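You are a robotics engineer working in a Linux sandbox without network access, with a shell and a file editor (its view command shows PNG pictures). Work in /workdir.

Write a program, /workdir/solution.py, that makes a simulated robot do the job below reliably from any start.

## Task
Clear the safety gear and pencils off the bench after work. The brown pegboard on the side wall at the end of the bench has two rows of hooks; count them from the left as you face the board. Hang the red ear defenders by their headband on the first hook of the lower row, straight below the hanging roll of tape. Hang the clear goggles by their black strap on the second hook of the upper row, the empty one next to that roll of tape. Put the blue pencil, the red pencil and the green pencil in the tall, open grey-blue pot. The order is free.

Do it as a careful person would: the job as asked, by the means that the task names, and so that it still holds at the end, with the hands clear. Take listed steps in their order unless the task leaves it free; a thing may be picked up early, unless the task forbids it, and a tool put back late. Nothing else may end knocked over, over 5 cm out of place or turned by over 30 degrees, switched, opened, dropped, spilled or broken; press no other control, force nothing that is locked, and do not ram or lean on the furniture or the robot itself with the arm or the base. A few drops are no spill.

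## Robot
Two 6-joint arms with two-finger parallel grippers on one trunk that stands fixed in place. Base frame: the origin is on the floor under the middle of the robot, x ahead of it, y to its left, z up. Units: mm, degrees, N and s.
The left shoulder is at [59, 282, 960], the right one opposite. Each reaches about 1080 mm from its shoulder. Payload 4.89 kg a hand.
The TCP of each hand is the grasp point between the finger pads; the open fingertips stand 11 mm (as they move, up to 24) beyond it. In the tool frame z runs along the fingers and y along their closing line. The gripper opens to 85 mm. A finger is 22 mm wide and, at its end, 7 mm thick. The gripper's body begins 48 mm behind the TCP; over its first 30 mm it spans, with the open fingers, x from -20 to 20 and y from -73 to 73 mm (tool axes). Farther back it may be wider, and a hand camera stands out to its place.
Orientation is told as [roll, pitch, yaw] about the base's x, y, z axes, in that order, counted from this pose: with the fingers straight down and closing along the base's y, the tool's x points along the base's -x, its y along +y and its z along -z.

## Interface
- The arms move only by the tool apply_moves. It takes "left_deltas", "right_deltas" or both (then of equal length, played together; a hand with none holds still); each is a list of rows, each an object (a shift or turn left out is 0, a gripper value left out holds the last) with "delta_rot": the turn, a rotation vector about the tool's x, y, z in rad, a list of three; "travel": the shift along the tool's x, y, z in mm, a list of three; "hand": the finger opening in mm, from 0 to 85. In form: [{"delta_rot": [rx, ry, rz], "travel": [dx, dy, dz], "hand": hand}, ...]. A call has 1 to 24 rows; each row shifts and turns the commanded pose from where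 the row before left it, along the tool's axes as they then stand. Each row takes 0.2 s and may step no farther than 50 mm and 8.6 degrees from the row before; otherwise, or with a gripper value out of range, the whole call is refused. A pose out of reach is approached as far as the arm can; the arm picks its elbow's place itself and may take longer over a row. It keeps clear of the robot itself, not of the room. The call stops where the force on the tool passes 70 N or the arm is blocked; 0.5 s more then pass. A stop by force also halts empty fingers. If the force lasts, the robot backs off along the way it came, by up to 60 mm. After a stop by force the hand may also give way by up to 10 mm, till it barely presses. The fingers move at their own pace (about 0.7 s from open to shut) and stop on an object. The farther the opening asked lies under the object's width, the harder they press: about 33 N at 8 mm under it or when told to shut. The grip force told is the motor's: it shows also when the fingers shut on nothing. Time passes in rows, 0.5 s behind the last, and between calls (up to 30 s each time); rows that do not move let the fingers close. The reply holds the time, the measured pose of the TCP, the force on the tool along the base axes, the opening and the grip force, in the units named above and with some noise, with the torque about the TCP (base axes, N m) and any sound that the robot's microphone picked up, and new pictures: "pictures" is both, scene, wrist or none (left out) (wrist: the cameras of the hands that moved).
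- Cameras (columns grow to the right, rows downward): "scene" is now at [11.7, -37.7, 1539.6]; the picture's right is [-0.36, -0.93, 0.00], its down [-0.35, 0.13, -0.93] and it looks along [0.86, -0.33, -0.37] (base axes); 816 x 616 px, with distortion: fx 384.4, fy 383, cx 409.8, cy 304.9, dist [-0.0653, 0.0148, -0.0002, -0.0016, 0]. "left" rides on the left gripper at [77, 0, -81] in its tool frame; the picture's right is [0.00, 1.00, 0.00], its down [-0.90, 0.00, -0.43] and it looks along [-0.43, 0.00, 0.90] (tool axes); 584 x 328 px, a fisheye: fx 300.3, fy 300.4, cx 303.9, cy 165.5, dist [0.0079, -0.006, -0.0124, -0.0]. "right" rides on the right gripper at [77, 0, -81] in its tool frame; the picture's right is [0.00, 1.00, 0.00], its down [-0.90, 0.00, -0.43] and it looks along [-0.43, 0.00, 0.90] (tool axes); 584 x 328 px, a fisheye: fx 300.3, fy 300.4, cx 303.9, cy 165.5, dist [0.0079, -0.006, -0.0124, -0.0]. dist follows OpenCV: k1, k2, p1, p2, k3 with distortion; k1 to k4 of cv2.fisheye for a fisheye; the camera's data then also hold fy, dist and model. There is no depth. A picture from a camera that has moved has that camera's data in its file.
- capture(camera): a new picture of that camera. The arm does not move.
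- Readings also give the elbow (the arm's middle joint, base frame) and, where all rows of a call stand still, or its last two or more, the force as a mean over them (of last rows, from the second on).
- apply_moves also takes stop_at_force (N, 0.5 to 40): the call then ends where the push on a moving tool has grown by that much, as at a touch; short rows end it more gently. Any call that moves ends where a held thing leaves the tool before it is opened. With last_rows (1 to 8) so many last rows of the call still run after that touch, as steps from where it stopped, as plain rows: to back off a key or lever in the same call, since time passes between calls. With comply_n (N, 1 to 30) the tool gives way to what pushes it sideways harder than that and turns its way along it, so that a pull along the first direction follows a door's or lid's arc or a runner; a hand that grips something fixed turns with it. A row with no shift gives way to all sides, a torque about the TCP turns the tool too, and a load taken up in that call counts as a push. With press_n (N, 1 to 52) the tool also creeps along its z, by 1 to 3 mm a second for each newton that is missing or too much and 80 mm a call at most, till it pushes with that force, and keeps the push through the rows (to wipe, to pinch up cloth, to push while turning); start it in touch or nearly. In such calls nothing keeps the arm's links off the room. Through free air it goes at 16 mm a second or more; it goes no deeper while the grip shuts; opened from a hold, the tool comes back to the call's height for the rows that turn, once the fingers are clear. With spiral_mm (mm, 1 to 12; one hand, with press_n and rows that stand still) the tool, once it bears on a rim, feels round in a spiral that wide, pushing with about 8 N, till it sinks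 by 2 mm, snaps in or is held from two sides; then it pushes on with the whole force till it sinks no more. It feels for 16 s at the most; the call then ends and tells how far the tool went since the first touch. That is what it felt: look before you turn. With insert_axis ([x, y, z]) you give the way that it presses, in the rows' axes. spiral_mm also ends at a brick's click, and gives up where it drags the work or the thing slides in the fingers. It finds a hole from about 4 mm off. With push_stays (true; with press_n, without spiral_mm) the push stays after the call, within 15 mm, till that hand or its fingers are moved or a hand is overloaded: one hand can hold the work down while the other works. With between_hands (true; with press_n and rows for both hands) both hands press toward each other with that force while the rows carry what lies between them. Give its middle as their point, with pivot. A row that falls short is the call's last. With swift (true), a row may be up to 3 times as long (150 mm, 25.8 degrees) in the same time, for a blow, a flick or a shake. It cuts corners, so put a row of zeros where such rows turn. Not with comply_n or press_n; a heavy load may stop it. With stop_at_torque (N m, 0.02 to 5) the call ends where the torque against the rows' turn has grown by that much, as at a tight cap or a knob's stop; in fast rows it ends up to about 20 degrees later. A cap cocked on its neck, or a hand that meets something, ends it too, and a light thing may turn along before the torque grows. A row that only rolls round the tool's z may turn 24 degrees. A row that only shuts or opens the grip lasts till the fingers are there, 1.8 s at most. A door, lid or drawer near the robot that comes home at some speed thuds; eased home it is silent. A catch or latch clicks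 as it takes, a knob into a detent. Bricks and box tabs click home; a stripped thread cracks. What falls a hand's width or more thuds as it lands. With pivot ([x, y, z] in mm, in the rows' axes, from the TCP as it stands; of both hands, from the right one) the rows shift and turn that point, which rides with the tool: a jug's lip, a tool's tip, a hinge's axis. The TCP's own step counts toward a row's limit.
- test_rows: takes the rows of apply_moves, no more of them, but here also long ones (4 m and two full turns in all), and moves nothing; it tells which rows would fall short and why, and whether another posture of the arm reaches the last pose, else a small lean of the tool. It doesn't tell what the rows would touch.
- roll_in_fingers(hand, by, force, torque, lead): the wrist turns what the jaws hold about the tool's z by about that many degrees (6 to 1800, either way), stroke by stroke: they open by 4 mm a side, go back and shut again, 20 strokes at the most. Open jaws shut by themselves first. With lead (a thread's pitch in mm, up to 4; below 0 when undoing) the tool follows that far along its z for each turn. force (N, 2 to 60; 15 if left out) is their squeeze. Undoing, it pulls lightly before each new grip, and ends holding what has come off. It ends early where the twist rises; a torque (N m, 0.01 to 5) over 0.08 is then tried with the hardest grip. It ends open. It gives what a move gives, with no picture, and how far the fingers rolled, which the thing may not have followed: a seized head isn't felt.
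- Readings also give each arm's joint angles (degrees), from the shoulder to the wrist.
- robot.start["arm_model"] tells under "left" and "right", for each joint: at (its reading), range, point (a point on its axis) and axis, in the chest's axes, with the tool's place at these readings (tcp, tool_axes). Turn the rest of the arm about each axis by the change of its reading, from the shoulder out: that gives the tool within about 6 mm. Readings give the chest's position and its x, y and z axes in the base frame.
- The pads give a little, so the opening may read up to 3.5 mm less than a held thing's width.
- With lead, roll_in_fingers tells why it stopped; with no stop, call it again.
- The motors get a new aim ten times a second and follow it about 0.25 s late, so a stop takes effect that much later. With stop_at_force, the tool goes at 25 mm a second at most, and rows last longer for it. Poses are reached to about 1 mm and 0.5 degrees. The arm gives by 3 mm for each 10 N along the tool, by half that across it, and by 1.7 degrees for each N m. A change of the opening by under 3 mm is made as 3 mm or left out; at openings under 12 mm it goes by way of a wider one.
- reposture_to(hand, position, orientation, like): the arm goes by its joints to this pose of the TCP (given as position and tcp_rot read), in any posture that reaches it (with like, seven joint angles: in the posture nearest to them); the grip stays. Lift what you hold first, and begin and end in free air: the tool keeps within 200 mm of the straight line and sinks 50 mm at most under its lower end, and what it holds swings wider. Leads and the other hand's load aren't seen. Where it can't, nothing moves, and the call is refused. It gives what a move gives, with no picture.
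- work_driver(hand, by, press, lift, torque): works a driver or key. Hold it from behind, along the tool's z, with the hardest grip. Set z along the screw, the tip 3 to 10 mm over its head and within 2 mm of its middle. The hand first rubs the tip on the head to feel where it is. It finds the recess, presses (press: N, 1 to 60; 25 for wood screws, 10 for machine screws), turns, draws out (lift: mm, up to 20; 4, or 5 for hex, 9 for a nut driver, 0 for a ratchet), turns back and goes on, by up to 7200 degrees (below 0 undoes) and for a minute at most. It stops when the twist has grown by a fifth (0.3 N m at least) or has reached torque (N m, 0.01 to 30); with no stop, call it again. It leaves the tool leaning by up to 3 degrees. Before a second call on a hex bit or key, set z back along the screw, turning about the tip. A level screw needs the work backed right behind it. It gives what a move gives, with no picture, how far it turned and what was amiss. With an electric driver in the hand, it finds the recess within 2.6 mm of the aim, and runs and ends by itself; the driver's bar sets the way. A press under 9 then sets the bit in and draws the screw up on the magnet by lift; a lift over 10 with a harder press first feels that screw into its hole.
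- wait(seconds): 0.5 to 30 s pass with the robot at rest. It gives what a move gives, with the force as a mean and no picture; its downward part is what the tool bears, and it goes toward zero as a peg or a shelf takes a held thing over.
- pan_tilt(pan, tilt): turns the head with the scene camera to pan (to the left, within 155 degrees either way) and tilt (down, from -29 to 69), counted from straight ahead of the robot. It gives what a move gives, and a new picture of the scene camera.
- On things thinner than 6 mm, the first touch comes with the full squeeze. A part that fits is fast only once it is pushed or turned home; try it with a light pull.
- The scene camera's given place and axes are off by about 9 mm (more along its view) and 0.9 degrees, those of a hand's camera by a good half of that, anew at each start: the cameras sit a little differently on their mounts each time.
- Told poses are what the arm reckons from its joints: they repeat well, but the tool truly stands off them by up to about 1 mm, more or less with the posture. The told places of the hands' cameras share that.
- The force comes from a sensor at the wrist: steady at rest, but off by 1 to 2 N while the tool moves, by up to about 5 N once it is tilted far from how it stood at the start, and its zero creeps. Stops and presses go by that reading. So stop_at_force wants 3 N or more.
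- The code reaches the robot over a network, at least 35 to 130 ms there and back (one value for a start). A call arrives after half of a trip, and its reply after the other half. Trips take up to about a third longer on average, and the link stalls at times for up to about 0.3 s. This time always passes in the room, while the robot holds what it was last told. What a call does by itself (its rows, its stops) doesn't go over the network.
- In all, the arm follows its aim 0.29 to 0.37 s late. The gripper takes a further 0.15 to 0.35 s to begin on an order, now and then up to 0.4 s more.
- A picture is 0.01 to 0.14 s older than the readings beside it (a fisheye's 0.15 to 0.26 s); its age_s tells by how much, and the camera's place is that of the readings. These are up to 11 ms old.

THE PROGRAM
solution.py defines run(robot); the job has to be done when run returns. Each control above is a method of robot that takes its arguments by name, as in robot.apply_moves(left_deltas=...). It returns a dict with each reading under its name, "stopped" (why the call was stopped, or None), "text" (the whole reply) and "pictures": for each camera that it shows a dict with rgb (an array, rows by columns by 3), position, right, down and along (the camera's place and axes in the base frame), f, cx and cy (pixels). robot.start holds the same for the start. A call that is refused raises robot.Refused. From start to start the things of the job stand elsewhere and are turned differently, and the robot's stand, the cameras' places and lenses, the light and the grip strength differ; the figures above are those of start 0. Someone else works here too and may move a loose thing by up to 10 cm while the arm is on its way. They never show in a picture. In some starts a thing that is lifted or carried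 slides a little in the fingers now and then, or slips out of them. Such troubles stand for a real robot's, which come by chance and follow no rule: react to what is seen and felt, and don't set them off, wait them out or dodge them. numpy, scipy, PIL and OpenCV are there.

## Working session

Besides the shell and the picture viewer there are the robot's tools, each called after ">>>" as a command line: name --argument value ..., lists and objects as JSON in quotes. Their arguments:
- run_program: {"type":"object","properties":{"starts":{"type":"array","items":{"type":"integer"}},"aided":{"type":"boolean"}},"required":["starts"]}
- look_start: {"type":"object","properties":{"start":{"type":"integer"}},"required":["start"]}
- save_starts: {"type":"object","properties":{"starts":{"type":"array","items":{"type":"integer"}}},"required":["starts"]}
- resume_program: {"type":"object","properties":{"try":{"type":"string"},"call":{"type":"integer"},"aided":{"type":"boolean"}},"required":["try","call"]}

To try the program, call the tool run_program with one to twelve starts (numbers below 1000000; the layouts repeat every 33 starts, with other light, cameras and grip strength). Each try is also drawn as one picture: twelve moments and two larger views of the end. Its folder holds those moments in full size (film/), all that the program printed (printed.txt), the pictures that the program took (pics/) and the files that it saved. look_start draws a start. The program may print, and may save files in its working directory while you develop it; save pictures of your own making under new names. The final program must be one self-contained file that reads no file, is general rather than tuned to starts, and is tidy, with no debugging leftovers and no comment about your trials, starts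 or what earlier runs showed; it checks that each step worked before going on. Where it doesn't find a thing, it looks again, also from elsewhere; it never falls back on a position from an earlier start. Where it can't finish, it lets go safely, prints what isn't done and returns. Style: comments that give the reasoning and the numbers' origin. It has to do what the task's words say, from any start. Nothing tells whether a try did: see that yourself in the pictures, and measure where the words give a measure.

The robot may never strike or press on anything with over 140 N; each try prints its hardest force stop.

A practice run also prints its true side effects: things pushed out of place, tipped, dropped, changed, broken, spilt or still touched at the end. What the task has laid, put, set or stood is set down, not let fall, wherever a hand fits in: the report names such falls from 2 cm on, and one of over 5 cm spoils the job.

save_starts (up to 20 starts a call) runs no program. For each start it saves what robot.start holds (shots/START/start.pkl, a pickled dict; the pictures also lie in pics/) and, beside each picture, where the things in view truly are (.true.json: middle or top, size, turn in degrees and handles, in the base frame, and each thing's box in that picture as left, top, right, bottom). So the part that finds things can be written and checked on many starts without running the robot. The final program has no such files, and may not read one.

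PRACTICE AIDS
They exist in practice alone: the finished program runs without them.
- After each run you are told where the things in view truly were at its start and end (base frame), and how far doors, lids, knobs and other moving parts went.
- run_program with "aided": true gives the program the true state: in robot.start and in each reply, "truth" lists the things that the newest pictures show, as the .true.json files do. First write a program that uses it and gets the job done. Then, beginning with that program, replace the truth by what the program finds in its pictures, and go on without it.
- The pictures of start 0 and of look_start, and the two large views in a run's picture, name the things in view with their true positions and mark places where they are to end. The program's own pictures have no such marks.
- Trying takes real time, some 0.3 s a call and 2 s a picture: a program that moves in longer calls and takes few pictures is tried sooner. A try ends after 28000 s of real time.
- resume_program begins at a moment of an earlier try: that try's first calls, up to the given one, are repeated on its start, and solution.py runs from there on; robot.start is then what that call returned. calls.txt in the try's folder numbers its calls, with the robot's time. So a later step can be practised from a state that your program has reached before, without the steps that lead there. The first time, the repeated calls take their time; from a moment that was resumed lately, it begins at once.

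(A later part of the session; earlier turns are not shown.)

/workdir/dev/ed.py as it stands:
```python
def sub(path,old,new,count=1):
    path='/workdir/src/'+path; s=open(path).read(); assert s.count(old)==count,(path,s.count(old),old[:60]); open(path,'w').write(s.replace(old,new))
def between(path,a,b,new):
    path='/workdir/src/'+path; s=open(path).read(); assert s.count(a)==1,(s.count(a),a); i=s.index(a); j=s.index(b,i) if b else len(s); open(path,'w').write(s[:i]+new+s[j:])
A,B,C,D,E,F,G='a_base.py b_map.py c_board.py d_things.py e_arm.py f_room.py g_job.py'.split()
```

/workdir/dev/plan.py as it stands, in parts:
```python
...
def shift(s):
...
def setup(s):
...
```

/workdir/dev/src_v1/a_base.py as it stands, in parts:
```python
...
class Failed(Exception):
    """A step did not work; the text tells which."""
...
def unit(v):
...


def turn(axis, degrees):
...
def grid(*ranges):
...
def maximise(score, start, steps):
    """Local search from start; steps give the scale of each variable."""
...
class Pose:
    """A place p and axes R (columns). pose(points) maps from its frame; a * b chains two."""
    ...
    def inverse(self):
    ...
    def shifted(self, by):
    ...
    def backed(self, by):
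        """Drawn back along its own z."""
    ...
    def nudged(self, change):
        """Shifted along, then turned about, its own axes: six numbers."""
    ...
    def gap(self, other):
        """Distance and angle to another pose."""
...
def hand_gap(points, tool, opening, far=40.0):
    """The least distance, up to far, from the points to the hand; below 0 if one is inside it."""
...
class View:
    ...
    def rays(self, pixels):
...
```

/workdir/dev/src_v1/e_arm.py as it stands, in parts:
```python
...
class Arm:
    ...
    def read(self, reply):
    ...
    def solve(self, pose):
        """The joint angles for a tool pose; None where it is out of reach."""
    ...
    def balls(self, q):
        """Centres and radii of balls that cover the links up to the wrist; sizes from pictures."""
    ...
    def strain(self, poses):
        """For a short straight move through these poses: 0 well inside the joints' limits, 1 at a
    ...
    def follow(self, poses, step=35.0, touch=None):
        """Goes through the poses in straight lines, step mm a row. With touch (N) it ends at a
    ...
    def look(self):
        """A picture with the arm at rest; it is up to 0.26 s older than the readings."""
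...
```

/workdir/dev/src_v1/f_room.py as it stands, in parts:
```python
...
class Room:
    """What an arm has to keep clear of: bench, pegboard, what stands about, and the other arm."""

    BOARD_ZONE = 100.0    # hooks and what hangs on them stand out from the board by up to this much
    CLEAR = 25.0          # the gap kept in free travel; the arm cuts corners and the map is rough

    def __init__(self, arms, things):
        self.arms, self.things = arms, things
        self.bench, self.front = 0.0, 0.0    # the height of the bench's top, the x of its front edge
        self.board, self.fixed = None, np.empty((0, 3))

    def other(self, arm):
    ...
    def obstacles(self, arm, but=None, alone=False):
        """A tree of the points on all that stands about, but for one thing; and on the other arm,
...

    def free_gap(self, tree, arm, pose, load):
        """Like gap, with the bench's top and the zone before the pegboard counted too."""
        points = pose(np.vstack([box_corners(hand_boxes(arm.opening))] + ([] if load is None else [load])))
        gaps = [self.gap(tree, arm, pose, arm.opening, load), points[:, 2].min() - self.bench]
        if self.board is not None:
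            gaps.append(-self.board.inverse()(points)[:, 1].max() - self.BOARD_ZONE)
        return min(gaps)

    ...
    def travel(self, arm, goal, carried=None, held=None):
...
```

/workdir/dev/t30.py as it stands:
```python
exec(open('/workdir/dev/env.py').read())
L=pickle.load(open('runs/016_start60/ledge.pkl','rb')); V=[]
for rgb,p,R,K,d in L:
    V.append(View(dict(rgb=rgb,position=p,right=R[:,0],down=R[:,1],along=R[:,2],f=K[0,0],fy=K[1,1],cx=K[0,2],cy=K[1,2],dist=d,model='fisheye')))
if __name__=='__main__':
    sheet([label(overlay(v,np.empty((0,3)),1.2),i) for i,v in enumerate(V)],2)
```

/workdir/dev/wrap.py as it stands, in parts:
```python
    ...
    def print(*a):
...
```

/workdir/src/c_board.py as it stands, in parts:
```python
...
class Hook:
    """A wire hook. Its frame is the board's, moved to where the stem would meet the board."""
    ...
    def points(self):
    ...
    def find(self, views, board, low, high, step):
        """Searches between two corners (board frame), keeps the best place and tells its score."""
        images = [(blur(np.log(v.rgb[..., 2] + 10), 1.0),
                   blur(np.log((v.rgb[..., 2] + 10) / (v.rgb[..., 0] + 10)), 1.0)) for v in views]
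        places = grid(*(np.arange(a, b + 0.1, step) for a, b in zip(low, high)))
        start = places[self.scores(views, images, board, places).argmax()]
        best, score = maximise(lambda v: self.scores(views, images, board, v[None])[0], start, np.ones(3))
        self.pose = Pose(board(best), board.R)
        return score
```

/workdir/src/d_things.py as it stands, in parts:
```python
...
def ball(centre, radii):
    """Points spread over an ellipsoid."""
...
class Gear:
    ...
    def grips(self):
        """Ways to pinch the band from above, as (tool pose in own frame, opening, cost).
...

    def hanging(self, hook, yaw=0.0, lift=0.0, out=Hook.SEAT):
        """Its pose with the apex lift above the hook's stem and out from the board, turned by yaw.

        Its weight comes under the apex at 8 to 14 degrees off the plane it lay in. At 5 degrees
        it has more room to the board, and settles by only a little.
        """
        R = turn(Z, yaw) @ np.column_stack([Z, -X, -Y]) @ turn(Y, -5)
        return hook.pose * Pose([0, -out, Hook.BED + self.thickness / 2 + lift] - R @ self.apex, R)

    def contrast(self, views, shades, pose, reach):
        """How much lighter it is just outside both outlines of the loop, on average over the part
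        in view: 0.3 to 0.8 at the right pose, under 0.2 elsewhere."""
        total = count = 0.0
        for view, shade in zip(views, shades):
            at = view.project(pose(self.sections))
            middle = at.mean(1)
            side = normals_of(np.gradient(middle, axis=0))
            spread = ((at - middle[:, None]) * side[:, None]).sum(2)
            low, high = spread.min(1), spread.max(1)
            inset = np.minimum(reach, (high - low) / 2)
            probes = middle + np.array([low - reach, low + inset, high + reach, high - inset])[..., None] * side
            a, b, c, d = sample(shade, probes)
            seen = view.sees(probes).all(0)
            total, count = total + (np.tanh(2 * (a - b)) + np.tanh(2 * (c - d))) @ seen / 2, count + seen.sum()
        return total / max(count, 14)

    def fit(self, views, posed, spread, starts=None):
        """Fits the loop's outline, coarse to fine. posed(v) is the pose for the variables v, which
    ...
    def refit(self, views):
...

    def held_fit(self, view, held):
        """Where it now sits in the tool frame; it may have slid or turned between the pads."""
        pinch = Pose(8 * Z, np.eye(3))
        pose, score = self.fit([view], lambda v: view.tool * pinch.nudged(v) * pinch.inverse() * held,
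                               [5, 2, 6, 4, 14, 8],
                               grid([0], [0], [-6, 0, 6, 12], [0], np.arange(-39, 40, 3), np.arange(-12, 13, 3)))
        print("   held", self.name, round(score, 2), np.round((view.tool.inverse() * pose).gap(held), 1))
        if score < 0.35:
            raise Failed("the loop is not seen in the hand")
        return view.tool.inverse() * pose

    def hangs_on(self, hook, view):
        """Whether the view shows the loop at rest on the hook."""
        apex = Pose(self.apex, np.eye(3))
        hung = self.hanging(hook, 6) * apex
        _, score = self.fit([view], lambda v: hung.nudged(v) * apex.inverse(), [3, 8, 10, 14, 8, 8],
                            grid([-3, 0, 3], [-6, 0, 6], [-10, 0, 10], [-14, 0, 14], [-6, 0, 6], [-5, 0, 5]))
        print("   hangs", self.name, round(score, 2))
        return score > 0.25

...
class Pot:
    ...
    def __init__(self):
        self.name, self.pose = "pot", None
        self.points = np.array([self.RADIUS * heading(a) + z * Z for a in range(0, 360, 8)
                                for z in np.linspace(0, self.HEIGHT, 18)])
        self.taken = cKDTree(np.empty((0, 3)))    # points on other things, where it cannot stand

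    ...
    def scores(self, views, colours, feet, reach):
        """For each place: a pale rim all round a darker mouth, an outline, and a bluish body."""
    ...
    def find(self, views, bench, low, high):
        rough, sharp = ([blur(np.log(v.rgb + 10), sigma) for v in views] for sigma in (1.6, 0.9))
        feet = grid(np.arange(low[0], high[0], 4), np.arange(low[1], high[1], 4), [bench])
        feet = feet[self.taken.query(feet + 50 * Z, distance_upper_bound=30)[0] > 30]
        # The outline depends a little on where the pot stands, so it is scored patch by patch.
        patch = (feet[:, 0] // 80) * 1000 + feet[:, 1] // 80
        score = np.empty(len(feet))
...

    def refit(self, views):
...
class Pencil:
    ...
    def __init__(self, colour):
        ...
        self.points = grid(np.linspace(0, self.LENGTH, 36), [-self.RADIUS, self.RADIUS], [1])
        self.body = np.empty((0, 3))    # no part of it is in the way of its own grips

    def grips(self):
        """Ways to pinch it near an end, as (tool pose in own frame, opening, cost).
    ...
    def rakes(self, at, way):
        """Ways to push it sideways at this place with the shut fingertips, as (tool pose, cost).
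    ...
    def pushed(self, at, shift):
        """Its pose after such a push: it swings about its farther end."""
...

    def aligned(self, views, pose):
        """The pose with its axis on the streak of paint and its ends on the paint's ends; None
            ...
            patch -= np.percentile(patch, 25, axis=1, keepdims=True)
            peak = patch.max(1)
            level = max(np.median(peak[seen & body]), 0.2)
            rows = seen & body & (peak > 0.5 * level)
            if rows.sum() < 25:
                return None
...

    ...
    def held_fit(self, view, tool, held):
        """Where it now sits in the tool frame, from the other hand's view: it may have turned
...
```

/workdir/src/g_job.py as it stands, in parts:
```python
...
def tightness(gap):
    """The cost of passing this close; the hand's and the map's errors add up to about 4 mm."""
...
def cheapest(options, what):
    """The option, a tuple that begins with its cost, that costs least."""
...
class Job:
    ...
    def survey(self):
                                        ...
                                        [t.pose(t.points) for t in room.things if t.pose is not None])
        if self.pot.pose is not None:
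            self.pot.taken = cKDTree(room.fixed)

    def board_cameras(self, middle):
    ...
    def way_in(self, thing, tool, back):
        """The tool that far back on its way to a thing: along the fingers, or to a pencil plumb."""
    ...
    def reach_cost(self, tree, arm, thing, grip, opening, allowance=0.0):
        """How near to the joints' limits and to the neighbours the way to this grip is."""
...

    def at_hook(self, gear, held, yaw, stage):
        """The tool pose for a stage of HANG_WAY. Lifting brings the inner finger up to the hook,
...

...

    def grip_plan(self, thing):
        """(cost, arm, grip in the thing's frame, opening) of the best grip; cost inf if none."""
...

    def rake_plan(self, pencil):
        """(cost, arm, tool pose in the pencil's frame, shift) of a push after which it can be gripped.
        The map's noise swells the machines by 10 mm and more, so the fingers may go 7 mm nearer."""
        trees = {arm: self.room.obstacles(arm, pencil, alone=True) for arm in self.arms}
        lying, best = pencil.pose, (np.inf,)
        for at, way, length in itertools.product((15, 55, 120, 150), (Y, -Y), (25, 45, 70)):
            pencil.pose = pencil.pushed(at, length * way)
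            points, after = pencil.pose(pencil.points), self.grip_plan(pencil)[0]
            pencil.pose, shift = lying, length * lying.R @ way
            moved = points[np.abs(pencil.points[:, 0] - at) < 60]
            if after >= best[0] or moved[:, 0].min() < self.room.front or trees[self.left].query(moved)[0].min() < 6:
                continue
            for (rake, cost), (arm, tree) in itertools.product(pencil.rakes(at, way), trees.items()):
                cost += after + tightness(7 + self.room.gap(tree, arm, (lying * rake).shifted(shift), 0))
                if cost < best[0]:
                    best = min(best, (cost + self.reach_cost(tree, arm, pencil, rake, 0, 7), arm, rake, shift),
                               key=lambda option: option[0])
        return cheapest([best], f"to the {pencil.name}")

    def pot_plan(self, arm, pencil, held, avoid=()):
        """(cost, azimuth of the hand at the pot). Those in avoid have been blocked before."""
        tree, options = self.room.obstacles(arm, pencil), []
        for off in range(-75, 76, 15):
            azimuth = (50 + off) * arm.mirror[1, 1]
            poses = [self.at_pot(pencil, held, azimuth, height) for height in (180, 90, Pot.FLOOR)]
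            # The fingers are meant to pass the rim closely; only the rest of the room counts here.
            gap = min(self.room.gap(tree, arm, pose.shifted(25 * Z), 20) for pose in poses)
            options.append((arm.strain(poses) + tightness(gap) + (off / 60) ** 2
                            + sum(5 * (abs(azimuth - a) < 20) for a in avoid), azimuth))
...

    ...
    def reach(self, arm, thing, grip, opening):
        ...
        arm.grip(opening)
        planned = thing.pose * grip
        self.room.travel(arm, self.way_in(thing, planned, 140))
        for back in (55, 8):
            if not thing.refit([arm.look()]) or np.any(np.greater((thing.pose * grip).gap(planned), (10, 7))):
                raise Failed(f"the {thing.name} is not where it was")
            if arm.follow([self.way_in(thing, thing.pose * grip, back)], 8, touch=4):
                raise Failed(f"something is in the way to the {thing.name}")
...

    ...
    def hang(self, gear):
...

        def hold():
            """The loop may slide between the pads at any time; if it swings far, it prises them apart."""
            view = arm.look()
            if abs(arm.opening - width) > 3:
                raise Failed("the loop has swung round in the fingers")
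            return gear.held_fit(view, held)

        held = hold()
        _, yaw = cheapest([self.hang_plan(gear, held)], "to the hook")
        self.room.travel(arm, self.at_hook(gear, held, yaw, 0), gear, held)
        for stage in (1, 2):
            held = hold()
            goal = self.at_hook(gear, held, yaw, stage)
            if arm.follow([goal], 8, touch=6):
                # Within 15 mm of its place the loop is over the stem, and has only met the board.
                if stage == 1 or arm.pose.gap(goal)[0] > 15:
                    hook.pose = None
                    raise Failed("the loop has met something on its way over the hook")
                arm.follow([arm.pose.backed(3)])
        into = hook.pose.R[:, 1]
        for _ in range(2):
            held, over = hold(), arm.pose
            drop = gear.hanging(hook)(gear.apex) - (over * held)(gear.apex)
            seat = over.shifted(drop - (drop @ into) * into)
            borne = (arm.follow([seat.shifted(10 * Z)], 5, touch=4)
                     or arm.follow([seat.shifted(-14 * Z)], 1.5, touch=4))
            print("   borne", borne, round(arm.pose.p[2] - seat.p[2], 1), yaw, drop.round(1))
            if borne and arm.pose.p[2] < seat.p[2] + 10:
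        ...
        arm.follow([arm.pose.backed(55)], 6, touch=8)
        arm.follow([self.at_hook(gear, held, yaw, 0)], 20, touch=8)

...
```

View /workdir/pics/s.png

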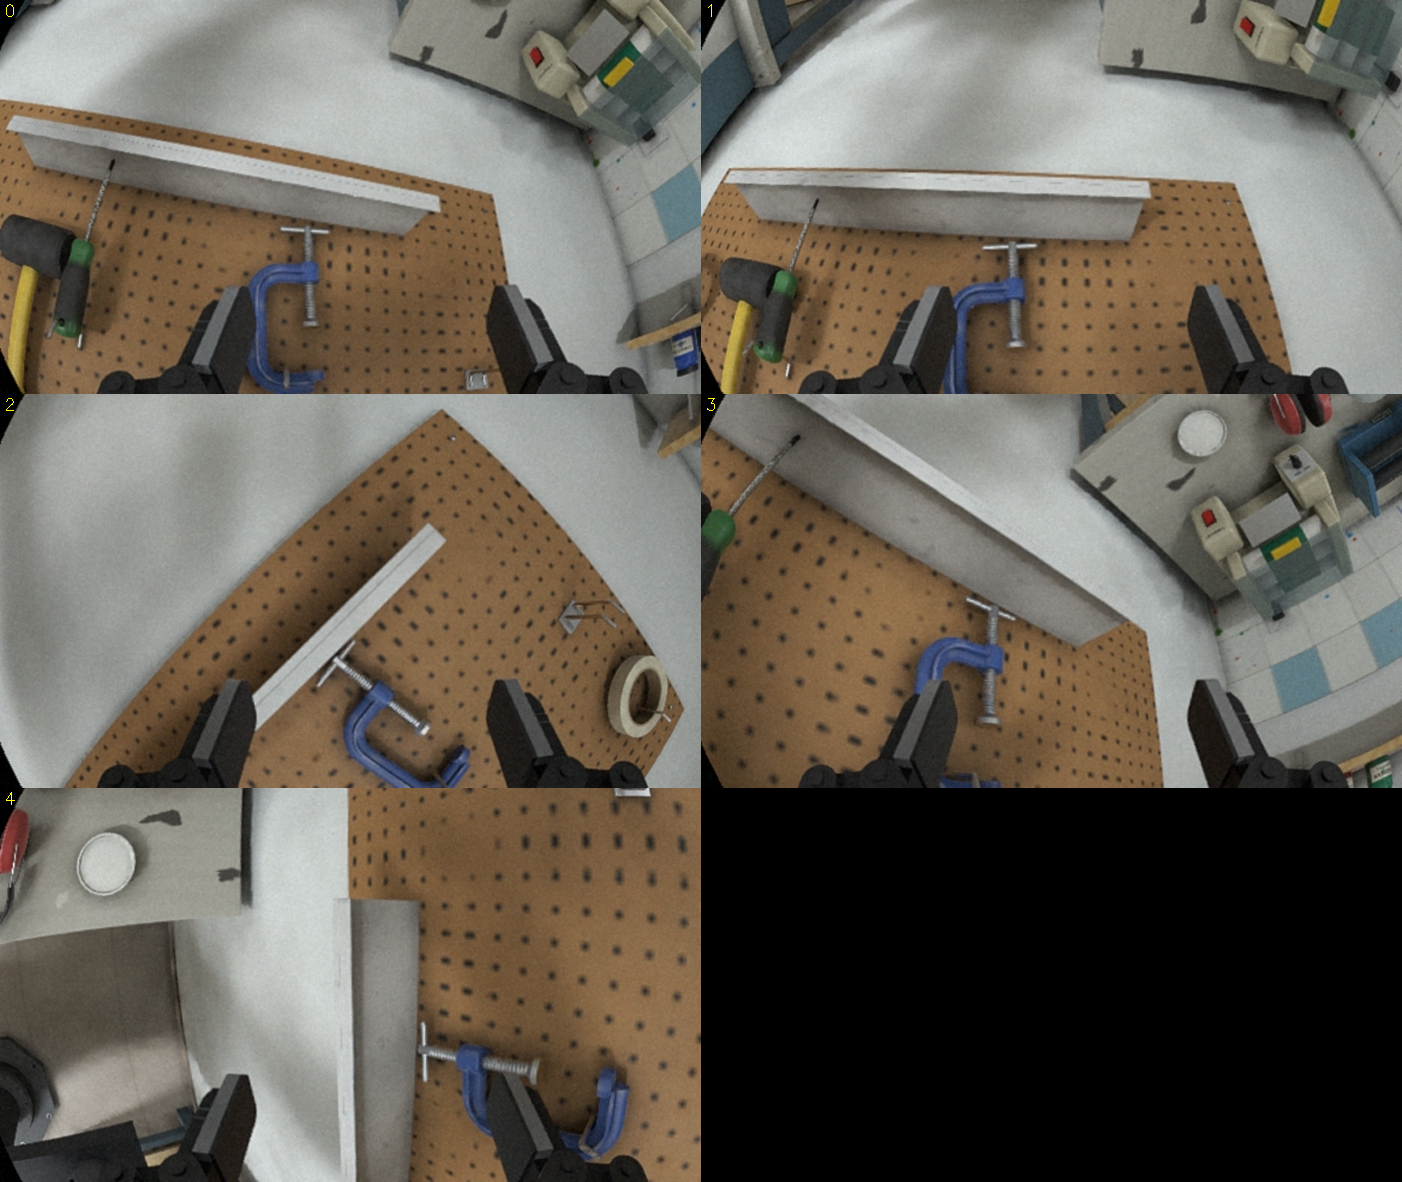

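```bash
cd /workdir; python - <<'E'
exec(open('/workdir/dev/t30.py').read().split("if __name__")[0])
off={0:(0,0),1:(701,0),2:(0,394),3:(701,394),4:(0,788)}
def tri(obs):
    A=np.zeros((3,3)); b=np.zeros(3); rs=[]
    for i,px in obs:
        p=(np.array(px)-off[i]+.5)/1.2-.5; d=V[i].rays([p])[0]; M=np.eye(3)-np.outer(d,d); A+=M; b+=M@V[i].pose.p; rs.append((M,V[i].pose.p))
    x=np.linalg.solve(A,b); return x.round(),[round(np.linalg.norm(M@(x-p)),1) for M,p in rs]
print('lip bottom',tri([(0,(440,198)),(1,(1148,183)),(2,(429,523)),(4,(333,899))]))
print('lip top',tri([(0,(440,211)),(1,(1151,198)),(2,(446,540)),(4,(350,899))]))
print('back',tri([(0,(407,235)),(1,(1130,241)),(3,(1076,647)),(4,(420,902))]))
print('other end top',tri([(0,(8,130)),(1,(727,183))]))
print('board corner',tri([(0,(493,194)),(1,(1234,183)),(2,(442,409)),(3,(1146,630))]))
E
```

```text
lip bottom (array([ 583., -731., 1245.]), [np.float64(1.6), np.float64(2.5), np.float64(1.7), np.float64(2.7)])
lip top (array([ 582., -731., 1265.]), [np.float64(3.4), np.float64(1.8), np.float64(2.8), np.float64(3.3)])
back (array([ 584., -832., 1248.]), [np.float64(3.6), np.float64(1.6), np.float64(3.0), np.float64(5.9)])
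other end top (array([  37., -736., 1264.]), [np.float64(1.1), np.float64(1.1)])
board corner (array([ 758., -821., 1144.]), [np.float64(0.5), np.float64(2.1), np.float64(3.5), np.float64(5.3)])
```

```bash
cd /workdir; cp -r src dev/src_v2; python - <<'E'
exec(open('/workdir/dev/ed.py').read())
# hook search
sub(C,'''        """Searches between two corners (board frame), keeps the best place and tells its score."""''',
'''        """Searches between two corners (board frame), keeps the best place and tells its score.
        What the corners agree on is taken as known."""''')
sub(C,'''        best, score = maximise(lambda v: self.scores(views, images, board, v[None])[0], start, np.ones(3))''',
'''        best, score = maximise(lambda v: self.scores(views, images, board, v[None])[0], start, np.sign(high - low))''')
# hanging with three turns
between(D,'    def hanging(self','    def contrast','''    def hanging(self, hook, swing=np.zeros(3), lift=0.0, out=Hook.SEAT):
        """Its pose with the apex lift above the hook's stem and out from the board, turned about
        the apex by swing (a rotation vector in the board's axes).

        Its weight comes under the apex at 8 to 14 degrees off the plane it lay in. At 5 degrees
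        it has more room to the board, and settles by only a little.
        """
        apex = Pose([0, -out, Hook.BED + self.thickness / 2 + lift], np.eye(3)).nudged(np.r_[0, 0, 0, swing])
        R = np.column_stack([Z, -X, -Y]) @ turn(Y, -5)
        return hook.pose * apex * Pose(-R @ self.apex, R)

''')
sub(D,'hung = self.hanging(hook, 6) * apex','hung = self.hanging(hook, 6 * Z) * apex')
between(D,'    def held_fit(self, view, held):','    def hangs_on','''    def held_fit(self, view, held):
        """Where it now sits in the tool frame, and the fit's contrast; it may have slid or turned
        between the pads."""
        pinch = Pose(8 * Z, np.eye(3))
        pose, score = self.fit([view], lambda v: view.tool * pinch.nudged(v) * pinch.inverse() * held,
                               [5, 2, 6, 4, 14, 8],
                               grid([0], [0], [-6, 0, 6, 12], [0], np.arange(-39, 40, 3), np.arange(-12, 13, 3)))
        print("   held", self.name, round(score, 2), np.round((view.tool.inverse() * pose).gap(held), 1))
        return view.tool.inverse() * pose, score

''')
# links against the board's zone
sub(F,'''    def free_gap(self''','''    def board_gap(self, arm, pose):
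        """How far the links stay off the zone before the pegboard. The link that comes nearest
        does so with a flat end, 12 mm inside its ball."""
        q = arm.solve(pose)
        if q is None:
            return -np.inf
        centres, radii = arm.balls(q)
        return (-self.board.inverse()(centres)[:, 1] - radii).min() - self.BOARD_ZONE + 12

    def free_gap(self''')
sub(F,'''            gaps.append(-self.board.inverse()(points)[:, 1].max() - self.BOARD_ZONE)''',
'''            gaps += [-self.board.inverse()(points)[:, 1].max() - self.BOARD_ZONE, self.board_gap(arm, pose)]''')
sub(F,'# hooks and what hangs on them stand out from the board by up to this much','# the hooks, what hangs on them and the ledge under them stand out this far')
between(G,'    def at_hook(','    def grip_plan','''    def at_hook(self, gear, held, swing, stage):
        """The tool pose for a stage of HANG_WAY. Lifting brings the inner finger up to the hook,
        so the loop is also shifted toward the fingers' side, by a third as much."""
        hook, (yaw, lift, out) = self.hooks[gear], self.HANG_WAY[stage]
        tool = gear.hanging(hook, swing + yaw * Z, lift, out) * held.inverse()
        return tool.shifted(-np.sign(held.inverse().p[1]) * lift / 3 * hook.pose.R[:, 0])

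    def hang_plan(self, gear, held):
        """(cost, swing). Held a little askew on the hook, mostly in yaw, the loop spares the wrist
        its fold and keeps the forearm off the board; let go, it swings straight by itself."""
        hook, arm, best = self.hooks[gear], self.right, (np.inf, None)
        others = np.vstack([hook.points()] + [g.pose(g.points) for g in self.hooks if g not in self.todo])
        swings = grid([-12, -6, 0, 6, 12], [-10, 0, 10], np.arange(-8, 26, 4))
        costs = ((swings / [6, 8, 15]) ** 2).sum(1)
        for cost, swing in zip(np.sort(costs), swings[costs.argsort()]):
            if cost >= best[0]:
                break
            poses = [self.at_hook(gear, held, swing, stage) for stage in range(4)]
            cost += arm.strain(poses + [poses[3].backed(55)])
            if cost < best[0]:
                to_board = -(hook.pose.inverse() * gear.hanging(hook, swing))(gear.points)[:, 1].max()
                cost += tightness(min(hand_gap(others, poses[2], gear.thickness), hand_gap(others, poses[3], 28),
                                      to_board + 6)) + tightness(self.room.board_gap(arm, poses[3]))
            if cost < best[0]:
                best = cost, swing
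        return best

''')
E
cat > dev/t31.py <<'E'
exec(open('/workdir/dev/plan.py').read().split("if __name__")[0])
seen=set(); rng=np.random.default_rng(0)
for s in range(33):
    k=tuple(shift(s)[:2])
    if k in seen: continue
    seen.add(k); J=setup(s)
    for g in J.hooks:
        print(k,g.name)
        for i,(G,o,c) in enumerate(g.grips()):
            if o!=30: continue
            t0=time.time(); hc,sw=J.hang_plan(g,G.inverse()); dt=time.time()-t0
            if hc+c>4: continue
            ok=0; pinch=Pose(8*Z,np.eye(3))
            for v in ([0,0,0,0,12,0],[0,0,0,0,-12,0],[0,0,6,0,0,6],[0,0,6,0,0,-6],[0,0,0,5,0,0],[0,0,0,-5,0,0]):
                ok+=J.hang_plan(g,pinch.nudged(np.array(v,float))*pinch.inverse()*G.inverse())[0]<np.inf
            P=J.at_hook(g,G.inverse(),sw,3)
            print(f'   side{np.sign(G.p[1]):+.0f} rank{(i//10)%3} lean{(12,0,24,-12,-24)[(i//2)%5]:3d} c{c:.1f} h{hc:.1f} {sw} bg{J.room.board_gap(J.right,P):.0f} q5 {J.right.solve(P)[4]:.0f} ok{ok} {dt:.2f}s',flush=True)
        if len(seen)>2: continue
E
timeout 550 python dev/t31.py > /tmp/t31.txt; wc -l /tmp/t31.txt; head -70 /tmp/t31.txt
```

```text
241 /tmp/t31.txt
(np.float64(551.0), np.float64(-778.0)) ear defenders
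   side-1 rank0 lean 12 c0.1 h2.2 [-6.  0.  8.] bg15 q5 140 ok6 0.02s
   side-1 rank0 lean  0 c0.1 h2.2 [ 0.  0. 16.] bg10 q5 136 ok6 0.02s
   side-1 rank0 lean-12 c0.5 h2.9 [ 0.  0. 20.] bg13 q5 136 ok5 0.03s
   side-1 rank1 lean 12 c0.4 h2.8 [-6.  0. 12.] bg9 q5 136 ok6 0.03s
   side-1 rank1 lean  0 c0.4 h2.6 [ 0.  0. 16.] bg8 q5 136 ok6 0.02s
   side-1 rank2 lean-12 c1.1 h2.3 [-6.  0.  8.] bg25 q5 141 ok6 0.02s
   side+1 rank1 lean-12 c0.8 h3.0 [0. 0. 8.] bg27 q5 141 ok5 0.04s
   side+1 rank2 lean-12 c1.1 h2.4 [-6.  0.  8.] bg27 q5 139 ok6 0.02s
(np.float64(551.0), np.float64(-778.0)) goggles
   side-1 rank0 lean 12 c0.1 h0.5 [0. 0. 0.] bg13 q5 134 ok6 0.00s
   side-1 rank0 lean  0 c0.1 h0.8 [ 0.  0. 12.] bg16 q5 130 ok6 0.00s
   side-1 rank0 lean 24 c0.5 h1.1 [-6.  0. -4.] bg16 q5 127 ok6 0.01s
   side-1 rank0 lean-12 c0.5 h2.0 [ 0.  0. 16.] bg26 q5 137 ok6 0.02s
   side-1 rank1 lean 12 c0.4 h0.2 [0. 0. 4.] bg13 q5 127 ok6 0.00s
   side-1 rank1 lean  0 c0.4 h0.8 [ 0.  0. 12.] bg17 q5 131 ok6 0.00s
   side-1 rank1 lean 24 c0.8 h0.8 [ 0.  0. -8.] bg10 q5 129 ok6 0.00s
   side-1 rank1 lean-12 c0.8 h3.1 [ 0.  0. 20.] bg22 q5 133 ok6 0.03s
   side-1 rank2 lean 12 c0.7 h1.3 [-6.  0.  8.] bg16 q5 125 ok6 0.01s
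   side-1 rank2 lean  0 c0.7 h0.7 [ 0.  0. 12.] bg16 q5 129 ok6 0.00s
   side-1 rank2 lean 24 c1.1 h2.0 [-6.  0. -4.] bg9 q5 131 ok6 0.02s
   side-1 rank2 lean-12 c1.1 h1.5 [ 0.  0. 16.] bg27 q5 132 ok6 0.01s
   side+1 rank0 lean  0 c0.1 h1.8 [ 0.  0. 16.] bg30 q5 136 ok6 0.01s
   side+1 rank0 lean-12 c0.5 h0.7 [0. 0. 8.] bg33 q5 135 ok6 0.00s
   side+1 rank0 lean-24 c1.4 h0.1 [0. 0. 4.] bg30 q5 126 ok6 0.00s
   side+1 rank1 lean  0 c0.4 h1.7 [ 0.  0. 16.] bg29 q5 136 ok6 0.01s
   side+1 rank1 lean-12 c0.8 h0.5 [0. 0. 8.] bg30 q5 133 ok6 0.00s
   side+1 rank1 lean-24 c1.7 h0.0 [0. 0. 0.] bg28 q5 128 ok6 0.00s
   side+1 rank2 lean  0 c0.7 h1.9 [ 0.  0. 16.] bg32 q5 137 ok6 0.01s
   side+1 rank2 lean-12 c1.1 h0.9 [ 0.  0. 12.] bg37 q5 133 ok6 0.00s
   side+1 rank2 lean-24 c2.0 h0.4 [0. 0. 8.] bg35 q5 127 ok6 0.00s
(np.float64(501.0), np.float64(-778.0)) ear defenders
   side-1 rank0 lean 12 c0.1 h1.8 [0. 0. 8.] bg9 q5 137 ok6 0.02s
   side-1 rank0 lean  0 c0.1 h1.5 [ 0.  0. 12.] bg19 q5 139 ok6 0.01s
   side-1 rank0 lean 24 c0.5 h2.1 [-6.  0.  0.] bg13 q5 140 ok6 0.03s
   side-1 rank0 lean-12 c0.5 h2.6 [ 0.  0. 20.] bg17 q5 134 ok5 0.02s
   side-1 rank1 lean 12 c0.4 h2.1 [-6.  0. 12.] bg12 q5 134 ok6 0.02s
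   side-1 rank1 lean  0 c0.4 h1.5 [ 0.  0. 12.] bg18 q5 139 ok6 0.01s
   side-1 rank2 lean 12 c0.7 h2.6 [-6.  0. 12.] bg15 q5 136 ok6 0.03s
   side-1 rank2 lean  0 c0.7 h3.2 [  0. -10.  12.] bg20 q5 140 ok6 0.03s
   side-1 rank2 lean-12 c1.1 h2.2 [-6.  0.  8.] bg29 q5 139 ok6 0.02s
   side+1 rank1 lean-12 c0.8 h2.8 [0. 0. 8.] bg29 q5 139 ok6 0.03s
   side+1 rank2 lean-12 c1.1 h1.9 [0. 0. 8.] bg31 q5 141 ok6 0.02s
(np.float64(501.0), np.float64(-778.0)) goggles
   side-1 rank0 lean 12 c0.1 h0.1 [0. 0. 0.] bg20 q5 129 ok6 0.00s
   side-1 rank0 lean  0 c0.1 h0.6 [0. 0. 8.] bg27 q5 131 ok6 0.00s
   side-1 rank0 lean 24 c0.5 h2.7 [-6. 10. -4.] bg16 q5 127 ok5 0.02s
   side-1 rank0 lean-12 c0.5 h1.5 [ 0.  0. 16.] bg33 q5 132 ok6 0.01s
   side-1 rank1 lean 12 c0.4 h0.1 [0. 0. 0.] bg23 q5 129 ok6 0.00s
   side-1 rank1 lean  0 c0.4 h0.6 [0. 0. 8.] bg27 q5 132 ok6 0.00s
   side-1 rank1 lean 24 c0.8 h2.7 [ 0. 10. -8.] bg9 q5 128 ok5 0.02s
   side-1 rank1 lean-12 c0.8 h1.8 [ 0.  0. 16.] bg32 q5 135 ok6 0.01s
   side-1 rank2 lean 12 c0.7 h0.2 [0. 0. 0.] bg15 q5 131 ok6 0.00s
   side-1 rank2 lean  0 c0.7 h0.9 [0. 0. 4.] bg30 q5 137 ok6 0.00s
   side-1 rank2 lean 24 c1.1 h1.6 [-6.  0. -8.] bg18 q5 132 ok6 0.01s
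   side-1 rank2 lean-12 c1.1 h1.1 [ 0.  0. 12.] bg38 q5 134 ok6 0.01s
   side-1 rank2 lean-24 c2.0 h1.8 [ 0.  0. 16.] bg43 q5 135 ok5 0.01s
   side+1 rank0 lean 12 c0.1 h3.6 [ 0.  0. 20.] bg26 q5 139 ok5 0.03s
   side+1 rank0 lean  0 c0.1 h1.5 [ 0.  0. 12.] bg31 q5 138 ok6 0.01s
   side+1 rank0 lean-12 c0.5 h0.5 [0. 0. 8.] bg37 q5 132 ok6 0.00s
   side+1 rank0 lean-24 c1.4 h0.0 [0. 0. 0.] bg35 q5 128 ok6 0.00s
   side+1 rank1 lean  0 c0.4 h1.4 [ 0.  0. 12.] bg31 q5 138 ok6 0.01s
   side+1 rank1 lean-12 c0.8 h0.4 [0. 0. 8.] bg35 q5 129 ok6 0.00s
   side+1 rank1 lean-24 c1.7 h0.0 [0. 0. 0.] bg33 q5 125 ok6 0.00s
   side+1 rank2 lean 12 c0.7 h3.3 [ 0.  0. 20.] bg24 q5 136 ok6 0.03s
   side+1 rank2 lean  0 c0.7 h1.6 [ 0.  0. 12.] bg33 q5 139 ok6 0.01s
   side+1 rank2 lean-12 c1.1 h0.8 [ 0.  0. 12.] bg41 q5 130 ok6 0.00s
   side+1 rank2 lean-24 c2.0 h0.1 [0. 0. 4.] bg39 q5 128 ok6 0.00s
(np.float64(501.0), np.float64(-828.0)) ear defenders
   side-1 rank0 lean 12 c0.1 h0.5 [0. 0. 8.] bg14 q5 132 ok6 0.00s
```

```bash
cd /workdir; python - <<'E'
exec(open('/workdir/dev/ed.py').read())
# ---- hang
between(G,'        def hold():','        into = hook.pose.R[:, 1]\n        for _ in range(2):','''        def hold():
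            """The loop may slide between the pads at any time; if it swings far, it prises them
            apart. Against the pegboard the right fit has a contrast of 0.45 and more."""
            fitted, contrast = gear.held_fit(arm.look(), held)
            if abs(arm.opening - width) > 3 or contrast < 0.35:
                raise Failed("the loop is not seen in the hand as it was gripped")
            return fitted

        # Dark machines behind the loop can mislead the fit, so here only a sharp one is believed.
        fitted, contrast = gear.held_fit(arm.look(), held)
        if abs(arm.opening - width) > 3:
            raise Failed("the loop has slipped in the fingers")
        held = fitted if contrast > 0.5 else held
        _, swing = cheapest([self.hang_plan(gear, held)], "to the hook")
        self.room.travel(arm, self.at_hook(gear, held, swing, 0), gear, held)
        for stage in (1, 2):
            held = hold()
            _, swing = cheapest([self.hang_plan(gear, held)], "to the hook")
            goal = self.at_hook(gear, held, swing, stage)
            if arm.follow([goal], 8, touch=6):
                # Within 15 mm of its place the loop is over the stem, and has only met the board.
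                if stage == 1 or arm.pose.gap(goal)[0] > 15:
                    hook.pose = None
                    raise Failed("the loop has met something on its way over the hook")
                arm.follow([arm.pose.backed(3)])
''')
sub(G,'round(arm.pose.p[2] - seat.p[2], 1), yaw, drop.round(1))','round(arm.pose.p[2] - seat.p[2], 1), swing, drop.round(1))')
sub(G,'arm.follow([self.at_hook(gear, held, yaw, 0)], 20, touch=8)','arm.follow([self.at_hook(gear, held, swing, 0)], 20, touch=8)')
E
sed -n '/def hang(self/,/def stand/p' src/g_job.py
```

```text
    def hang(self, gear):
        hook = self.hooks[gear]
        if hook.pose is None:
            self.find_hooks()
        if hook.pose is None:
            raise Failed("its hook is not seen")
        arm, held = self.pick(gear)
        width = arm.opening

        def hold():
            """The loop may slide between the pads at any time; if it swings far, it prises them
            apart. Against the pegboard the right fit has a contrast of 0.45 and more."""
            fitted, contrast = gear.held_fit(arm.look(), held)
            if abs(arm.opening - width) > 3 or contrast < 0.35:
                raise Failed("the loop is not seen in the hand as it was gripped")
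            return fitted

        # Dark machines behind the loop can mislead the fit, so here only a sharp one is believed.
        fitted, contrast = gear.held_fit(arm.look(), held)
        if abs(arm.opening - width) > 3:
            raise Failed("the loop has slipped in the fingers")
        held = fitted if contrast > 0.5 else held
        _, swing = cheapest([self.hang_plan(gear, held)], "to the hook")
        self.room.travel(arm, self.at_hook(gear, held, swing, 0), gear, held)
        for stage in (1, 2):
            held = hold()
            _, swing = cheapest([self.hang_plan(gear, held)], "to the hook")
            goal = self.at_hook(gear, held, swing, stage)
            if arm.follow([goal], 8, touch=6):
                # Within 15 mm of its place the loop is over the stem, and has only met the board.
                if stage == 1 or arm.pose.gap(goal)[0] > 15:
                    hook.pose = None
                    raise Failed("the loop has met something on its way over the hook")
                arm.follow([arm.pose.backed(3)])
        into = hook.pose.R[:, 1]
        for _ in range(2):
            held, over = hold(), arm.pose
            drop = gear.hanging(hook)(gear.apex) - (over * held)(gear.apex)
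            seat = over.shifted(drop - (drop @ into) * into)
            borne = (arm.follow([seat.shifted(10 * Z)], 5, touch=4)
                     or arm.follow([seat.shifted(-14 * Z)], 1.5, touch=4))
            print("   borne", borne, round(arm.pose.p[2] - seat.p[2], 1), swing, drop.round(1))
            if borne and arm.pose.p[2] < seat.p[2] + 10:
                break
            # Borne too high it sits on the hook's tip, not borne it is before the hook: go farther in.
            arm.follow([over], 8, touch=6)
            arm.follow([over.shifted(10 * into)], 3, touch=6)
        else:
            hook.pose = None
            raise Failed("the hook is not felt under the loop")
        self.let_go(arm, 28)
        arm.follow([arm.pose.backed(55)], 6, touch=8)
        arm.follow([self.at_hook(gear, held, swing, 0)], 20, touch=8)

    def stand(self, pencil):
```

```bash
cd /workdir; python - <<'E'
exec(open('/workdir/dev/ed.py').read())
sub(G,'''        planned = thing.pose * grip
        self.room.travel(arm, self.way_in(thing, planned, 140))
        for back in (55, 8):
            if not thing.refit([arm.look()]) or np.any(np.greater((thing.pose * grip).gap(planned), (10, 7))):
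                raise Failed(f"the {thing.name} is not where it was")
''','''        self.room.travel(arm, self.way_in(thing, thing.pose * grip, 140))
        # From afar its place is known to 12 mm, from the first look on to 5; more is a move.
        for back, leeway in ((55, (18, 10)), (8, (10, 7))):
            known = thing.pose * grip
            if not thing.refit([arm.look()]) or np.any(np.greater((thing.pose * grip).gap(known), leeway)):
                raise Failed(f"the {thing.name} is not where it was")
''')

# pencils hidden by what stands about
sub(D,'''        self.body = np.empty((0, 3))    # no part of it is in the way of its own grips
''','''        self.body = np.empty((0, 3))    # no part of it is in the way of its own grips
        self.others = cKDTree(np.empty((0, 3)))    # points on what else stands on the bench
''')
sub(D,'''    def aligned(self, views, pose):''','''    def hidden(self, views, points):
        """Which of the points lie behind something else in half of the views or more."""
        sights = [points[:, None] + unit(v.pose.p - points)[:, None] * np.arange(8, 200, 6)[:, None] for v in views]
        return np.mean([(self.others.query(s, distance_upper_bound=6)[0] < 6).any(1) for s in sights], 0) >= 0.5

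    def aligned(self, views, pose):''')
sub(D,'''            peak = patch.max(1)
            level = max(np.median(peak[seen & body]), 0.2)
''','''            peak = patch.max(1)
            level = max(np.percentile(peak[seen & body], 60), 0.2)
            seen &= (peak > 0.5 * level) | ~self.hidden(views, pose(np.outer(along, X)))
''')
sub(D,'self.taken = cKDTree(np.empty((0, 3)))    # points on other things, where it cannot stand','self.others = cKDTree(np.empty((0, 3)))    # points on what else stands on the bench')
sub(D,'feet = feet[self.taken.query','feet = feet[self.others.query')
sub(G,'''        if self.pot.pose is not None:
            self.pot.taken = cKDTree(room.fixed)
''','''        # The map includes the pot if that was not found; a search for it must then go everywhere.
        for thing in self.pencils + [self.pot] * (self.pot.pose is not None):
            thing.others = cKDTree(room.fixed)
''')

between(G,'    def rake_plan','    def pot_plan','''    def rake_plan(self, pencil):
        """(cost, arm, tool pose in the pencil's frame, shift) of a push after which it can be gripped.

        It mostly swings about its farther end, but may roll along as a whole: then, too, it should
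        meet nothing. The map's noise swells the machines by 10 mm and more, so the fingers may go
        7 mm nearer.
        """
        trees = {arm: self.room.obstacles(arm, pencil, alone=True) for arm in self.arms}
        lying, best = pencil.pose, (np.inf,)
        for at, way, length in itertools.product((15, 55, 120, 150), (Y, -Y), (25, 35, 45, 55, 70)):
            pencil.pose = pencil.pushed(at, length * way)
            swung, after = pencil.pose(pencil.points), self.grip_plan(pencil)[0]
            pencil.pose, shift = lying, length * lying.R @ way
            swung, rolled = swung[np.abs(pencil.points[:, 0] - at) < 60], lying(pencil.points) + shift
            if rolled[:, 0].min() < self.room.front or trees[self.left].query(swung)[0].min() < 6:
                continue
            after += 6 * (trees[self.left].query(rolled)[0].min() < 6) + length / 50
            for (rake, cost), (arm, tree) in itertools.product(pencil.rakes(at, way), trees.items()):
                cost += after
                if cost < best[0]:
                    cost += tightness(7 + self.room.gap(tree, arm, (lying * rake).shifted(shift), 0))
                if cost < best[0]:
                    cost += self.reach_cost(tree, arm, pencil, rake, 0, 7)
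                if cost < best[0]:
                    best = cost, arm, rake, shift
        return cheapest([best], f"to the {pencil.name}")

''')
E
sed -i 's/hc,yaw=J.hang_plan(g,G.inverse()); out+=f. | {g.name\[:3\]} {c:.1f} w{yaw}/hc,yaw=J.hang_plan(g,G.inverse()); out+=f'"'"' | {g.name[:3]} {c:.1f} w{yaw.astype(int)}/' dev/plan.py
(timeout 560 python dev/plan.py 14 30 27 18 20 16 > /tmp/p1.txt &) ; timeout 560 python dev/plan.py 63 47 51 60 6 23 2 29 > /tmp/p2.txt; cat /tmp/p1.txt /tmp/p2.txt
```

```text
Traceback (most recent call last):
  File "/workdir/dev/plan.py", line 21, in <module>
    J=setup(s); t0=time.time(); out=f'{s:2d}'; J.room.front=shift(s)[0]+80
  File "/workdir/dev/plan.py", line 8, in setup
    st=pickle.load(open(f'/workdir/shots/{s}/start.pkl','rb')); J=Job(FR(st)); T=truth(s); get=lambda n:[t for t in T if n in t['name']]
                   ~~~~^^^^^^^^^^^^^^^^^^^^^^^^^^^^^^^^^^^^^^
FileNotFoundError: [Errno 2] No such file or directory: '/workdir/shots/63/start.pkl'
```

```bash
cd /workdir; sed -i "s#/workdir/shots/{s}/start.pkl#/workdir/shots/{s%33}/start.pkl#" dev/plan.py; timeout 560 python dev/plan.py 63 47 51 60 6 23 2 29 > /tmp/p2.txt; cat /tmp/p1.txt /tmp/p2.txt
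```

```text
14 | ear 1.7 w[ 0  0 12] y-45 | gog 1.0 w[0 0 0] y-64 | r 1.0 x13 az50 | l 1.9 x148 az-50 | RAKE l 3.6 [ 55. -10.  23.] x[ 0.   0.9 -0.3] [-53.  16.] | l 0.7 x13 az-50 top 111111 26s
30 | ear 0.4 w[0 0 8] y-46 | gog 0.6 w[0 0 0] y-64 | l 0.8 x13 az-50 | l 1.7 x148 az-50 | RAKE l 12.7 [120.   5.  23.] x[ 0.  -0.8 -0.5] [-68. -15.] | l 1.4 x148 az-50 top 111111 25s
27 | ear 1.9 w[ 0  0 12] y-45 | gog 1.3 w[0 0 0] y-55 | l 1.7 x148 az-50 | r 4.0 x12 az50 | RAKE l 7.6 [150.  16.  22.] x[0.  1.  0.1] [25.  0.] | l 0.9 x148 az-50 top 110111 20s
18 | gog 1.0 w[0 0 0] y-64 | ear 3.6 w[-6  0  8] y52 | l 0.4 x13 az-50 | l 1.4 x148 az-50 | RAKE l 2.0 [15. 16. 22.] x[ 0.  -1.  -0.1] [  5. -55.] | l 0.4 x13 az-50 top 111111 16s
20 | gog 0.6 w[0 0 0] y-64 | ear 2.9 w[0 0 8] y-49 | r 1.0 x13 az50 | l 1.4 x148 az-50 | RAKE l 6.2 [150.  -3.  21.] x[-1.  0. -0.] [-55.  -6.] | l 1.5 x148 az-50 top 110111 34s
63 | ear 0.4 w[0 0 8] y-46 | gog 0.6 w[0 0 0] y-64 | l 0.8 x13 az-50 | l 1.7 x148 az-50 | pencil NONE top 111111 22s
47 | ear 1.7 w[ 0  0 12] y-45 | gog 1.0 w[0 0 0] y-64 | r 1.0 x13 az50 | l 1.9 x148 az-50 | RAKE l 2.7 [ 55. -16.  22.] x[ 0.   1.  -0.1] [-53.  16.] | l 0.7 x13 az-50 top 111111 22s
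51 | gog 1.0 w[0 0 0] y-64 | ear 3.6 w[-6  0  8] y52 | l 0.4 x13 az-50 | l 1.4 x148 az-50 | RAKE l 2.0 [15. 16. 22.] x[ 0.  -1.  -0.1] [  5. -55.] | l 0.4 x13 az-50 top 111111 16s
60 | ear 1.9 w[ 0  0 12] y-45 | gog 1.3 w[0 0 0] y-55 | l 1.7 x148 az-50 | l 2.8 x148 az-50 | r 4.0 x12 az50 top 110111 8s
 6 | gog 1.1 w[0 0 0] y-64 | ear 3.6 w[-6  0  8] y52 | l 1.5 x148 az-50 | l 1.5 x148 az-50 | l 4.0 x149 az-50 top 110111 15s
23 | gog 0.9 w[0 0 0] y-64 | ear 2.9 w[0 0 8] y-49 | l 1.0 x13 az-50 | l 1.6 x148 az-50 | l 3.9 x12 az-50 top 110111 13s
 2 | gog 1.0 w[0 0 0] y-64 | ear 2.9 w[0 0 8] y-49 | l 0.6 x13 az-50 | l 0.8 x13 az-50 | r 2.3 x148 az50 top 110111 12s
29 | ear 1.8 w[ 0  0 12] y-45 | l 0.6 x13 az-50 | l 0.5 x13 az-50 | gog 4.7 w[ 0  0 20] y73 | r 2.5 x148 az50 top 110111 10s
```

```bash
cd /workdir; cat dev/t22.py; python dev/t22.py 63 30 27 20 2>&1 | tail -3
```

```text
__name__='x'
exec(open('/workdir/dev/plan.py').read())
ims=[]
for s in map(int,sys.argv[1:]):
    J=setup(s); im=drawcloud(np.vstack([J.room.fixed]+[t.pose(t.points) for t in J.room.things]),1.0)
    ims.append(label(im[150:600,100:1200].copy(),s))
sheet(ims,1)
```

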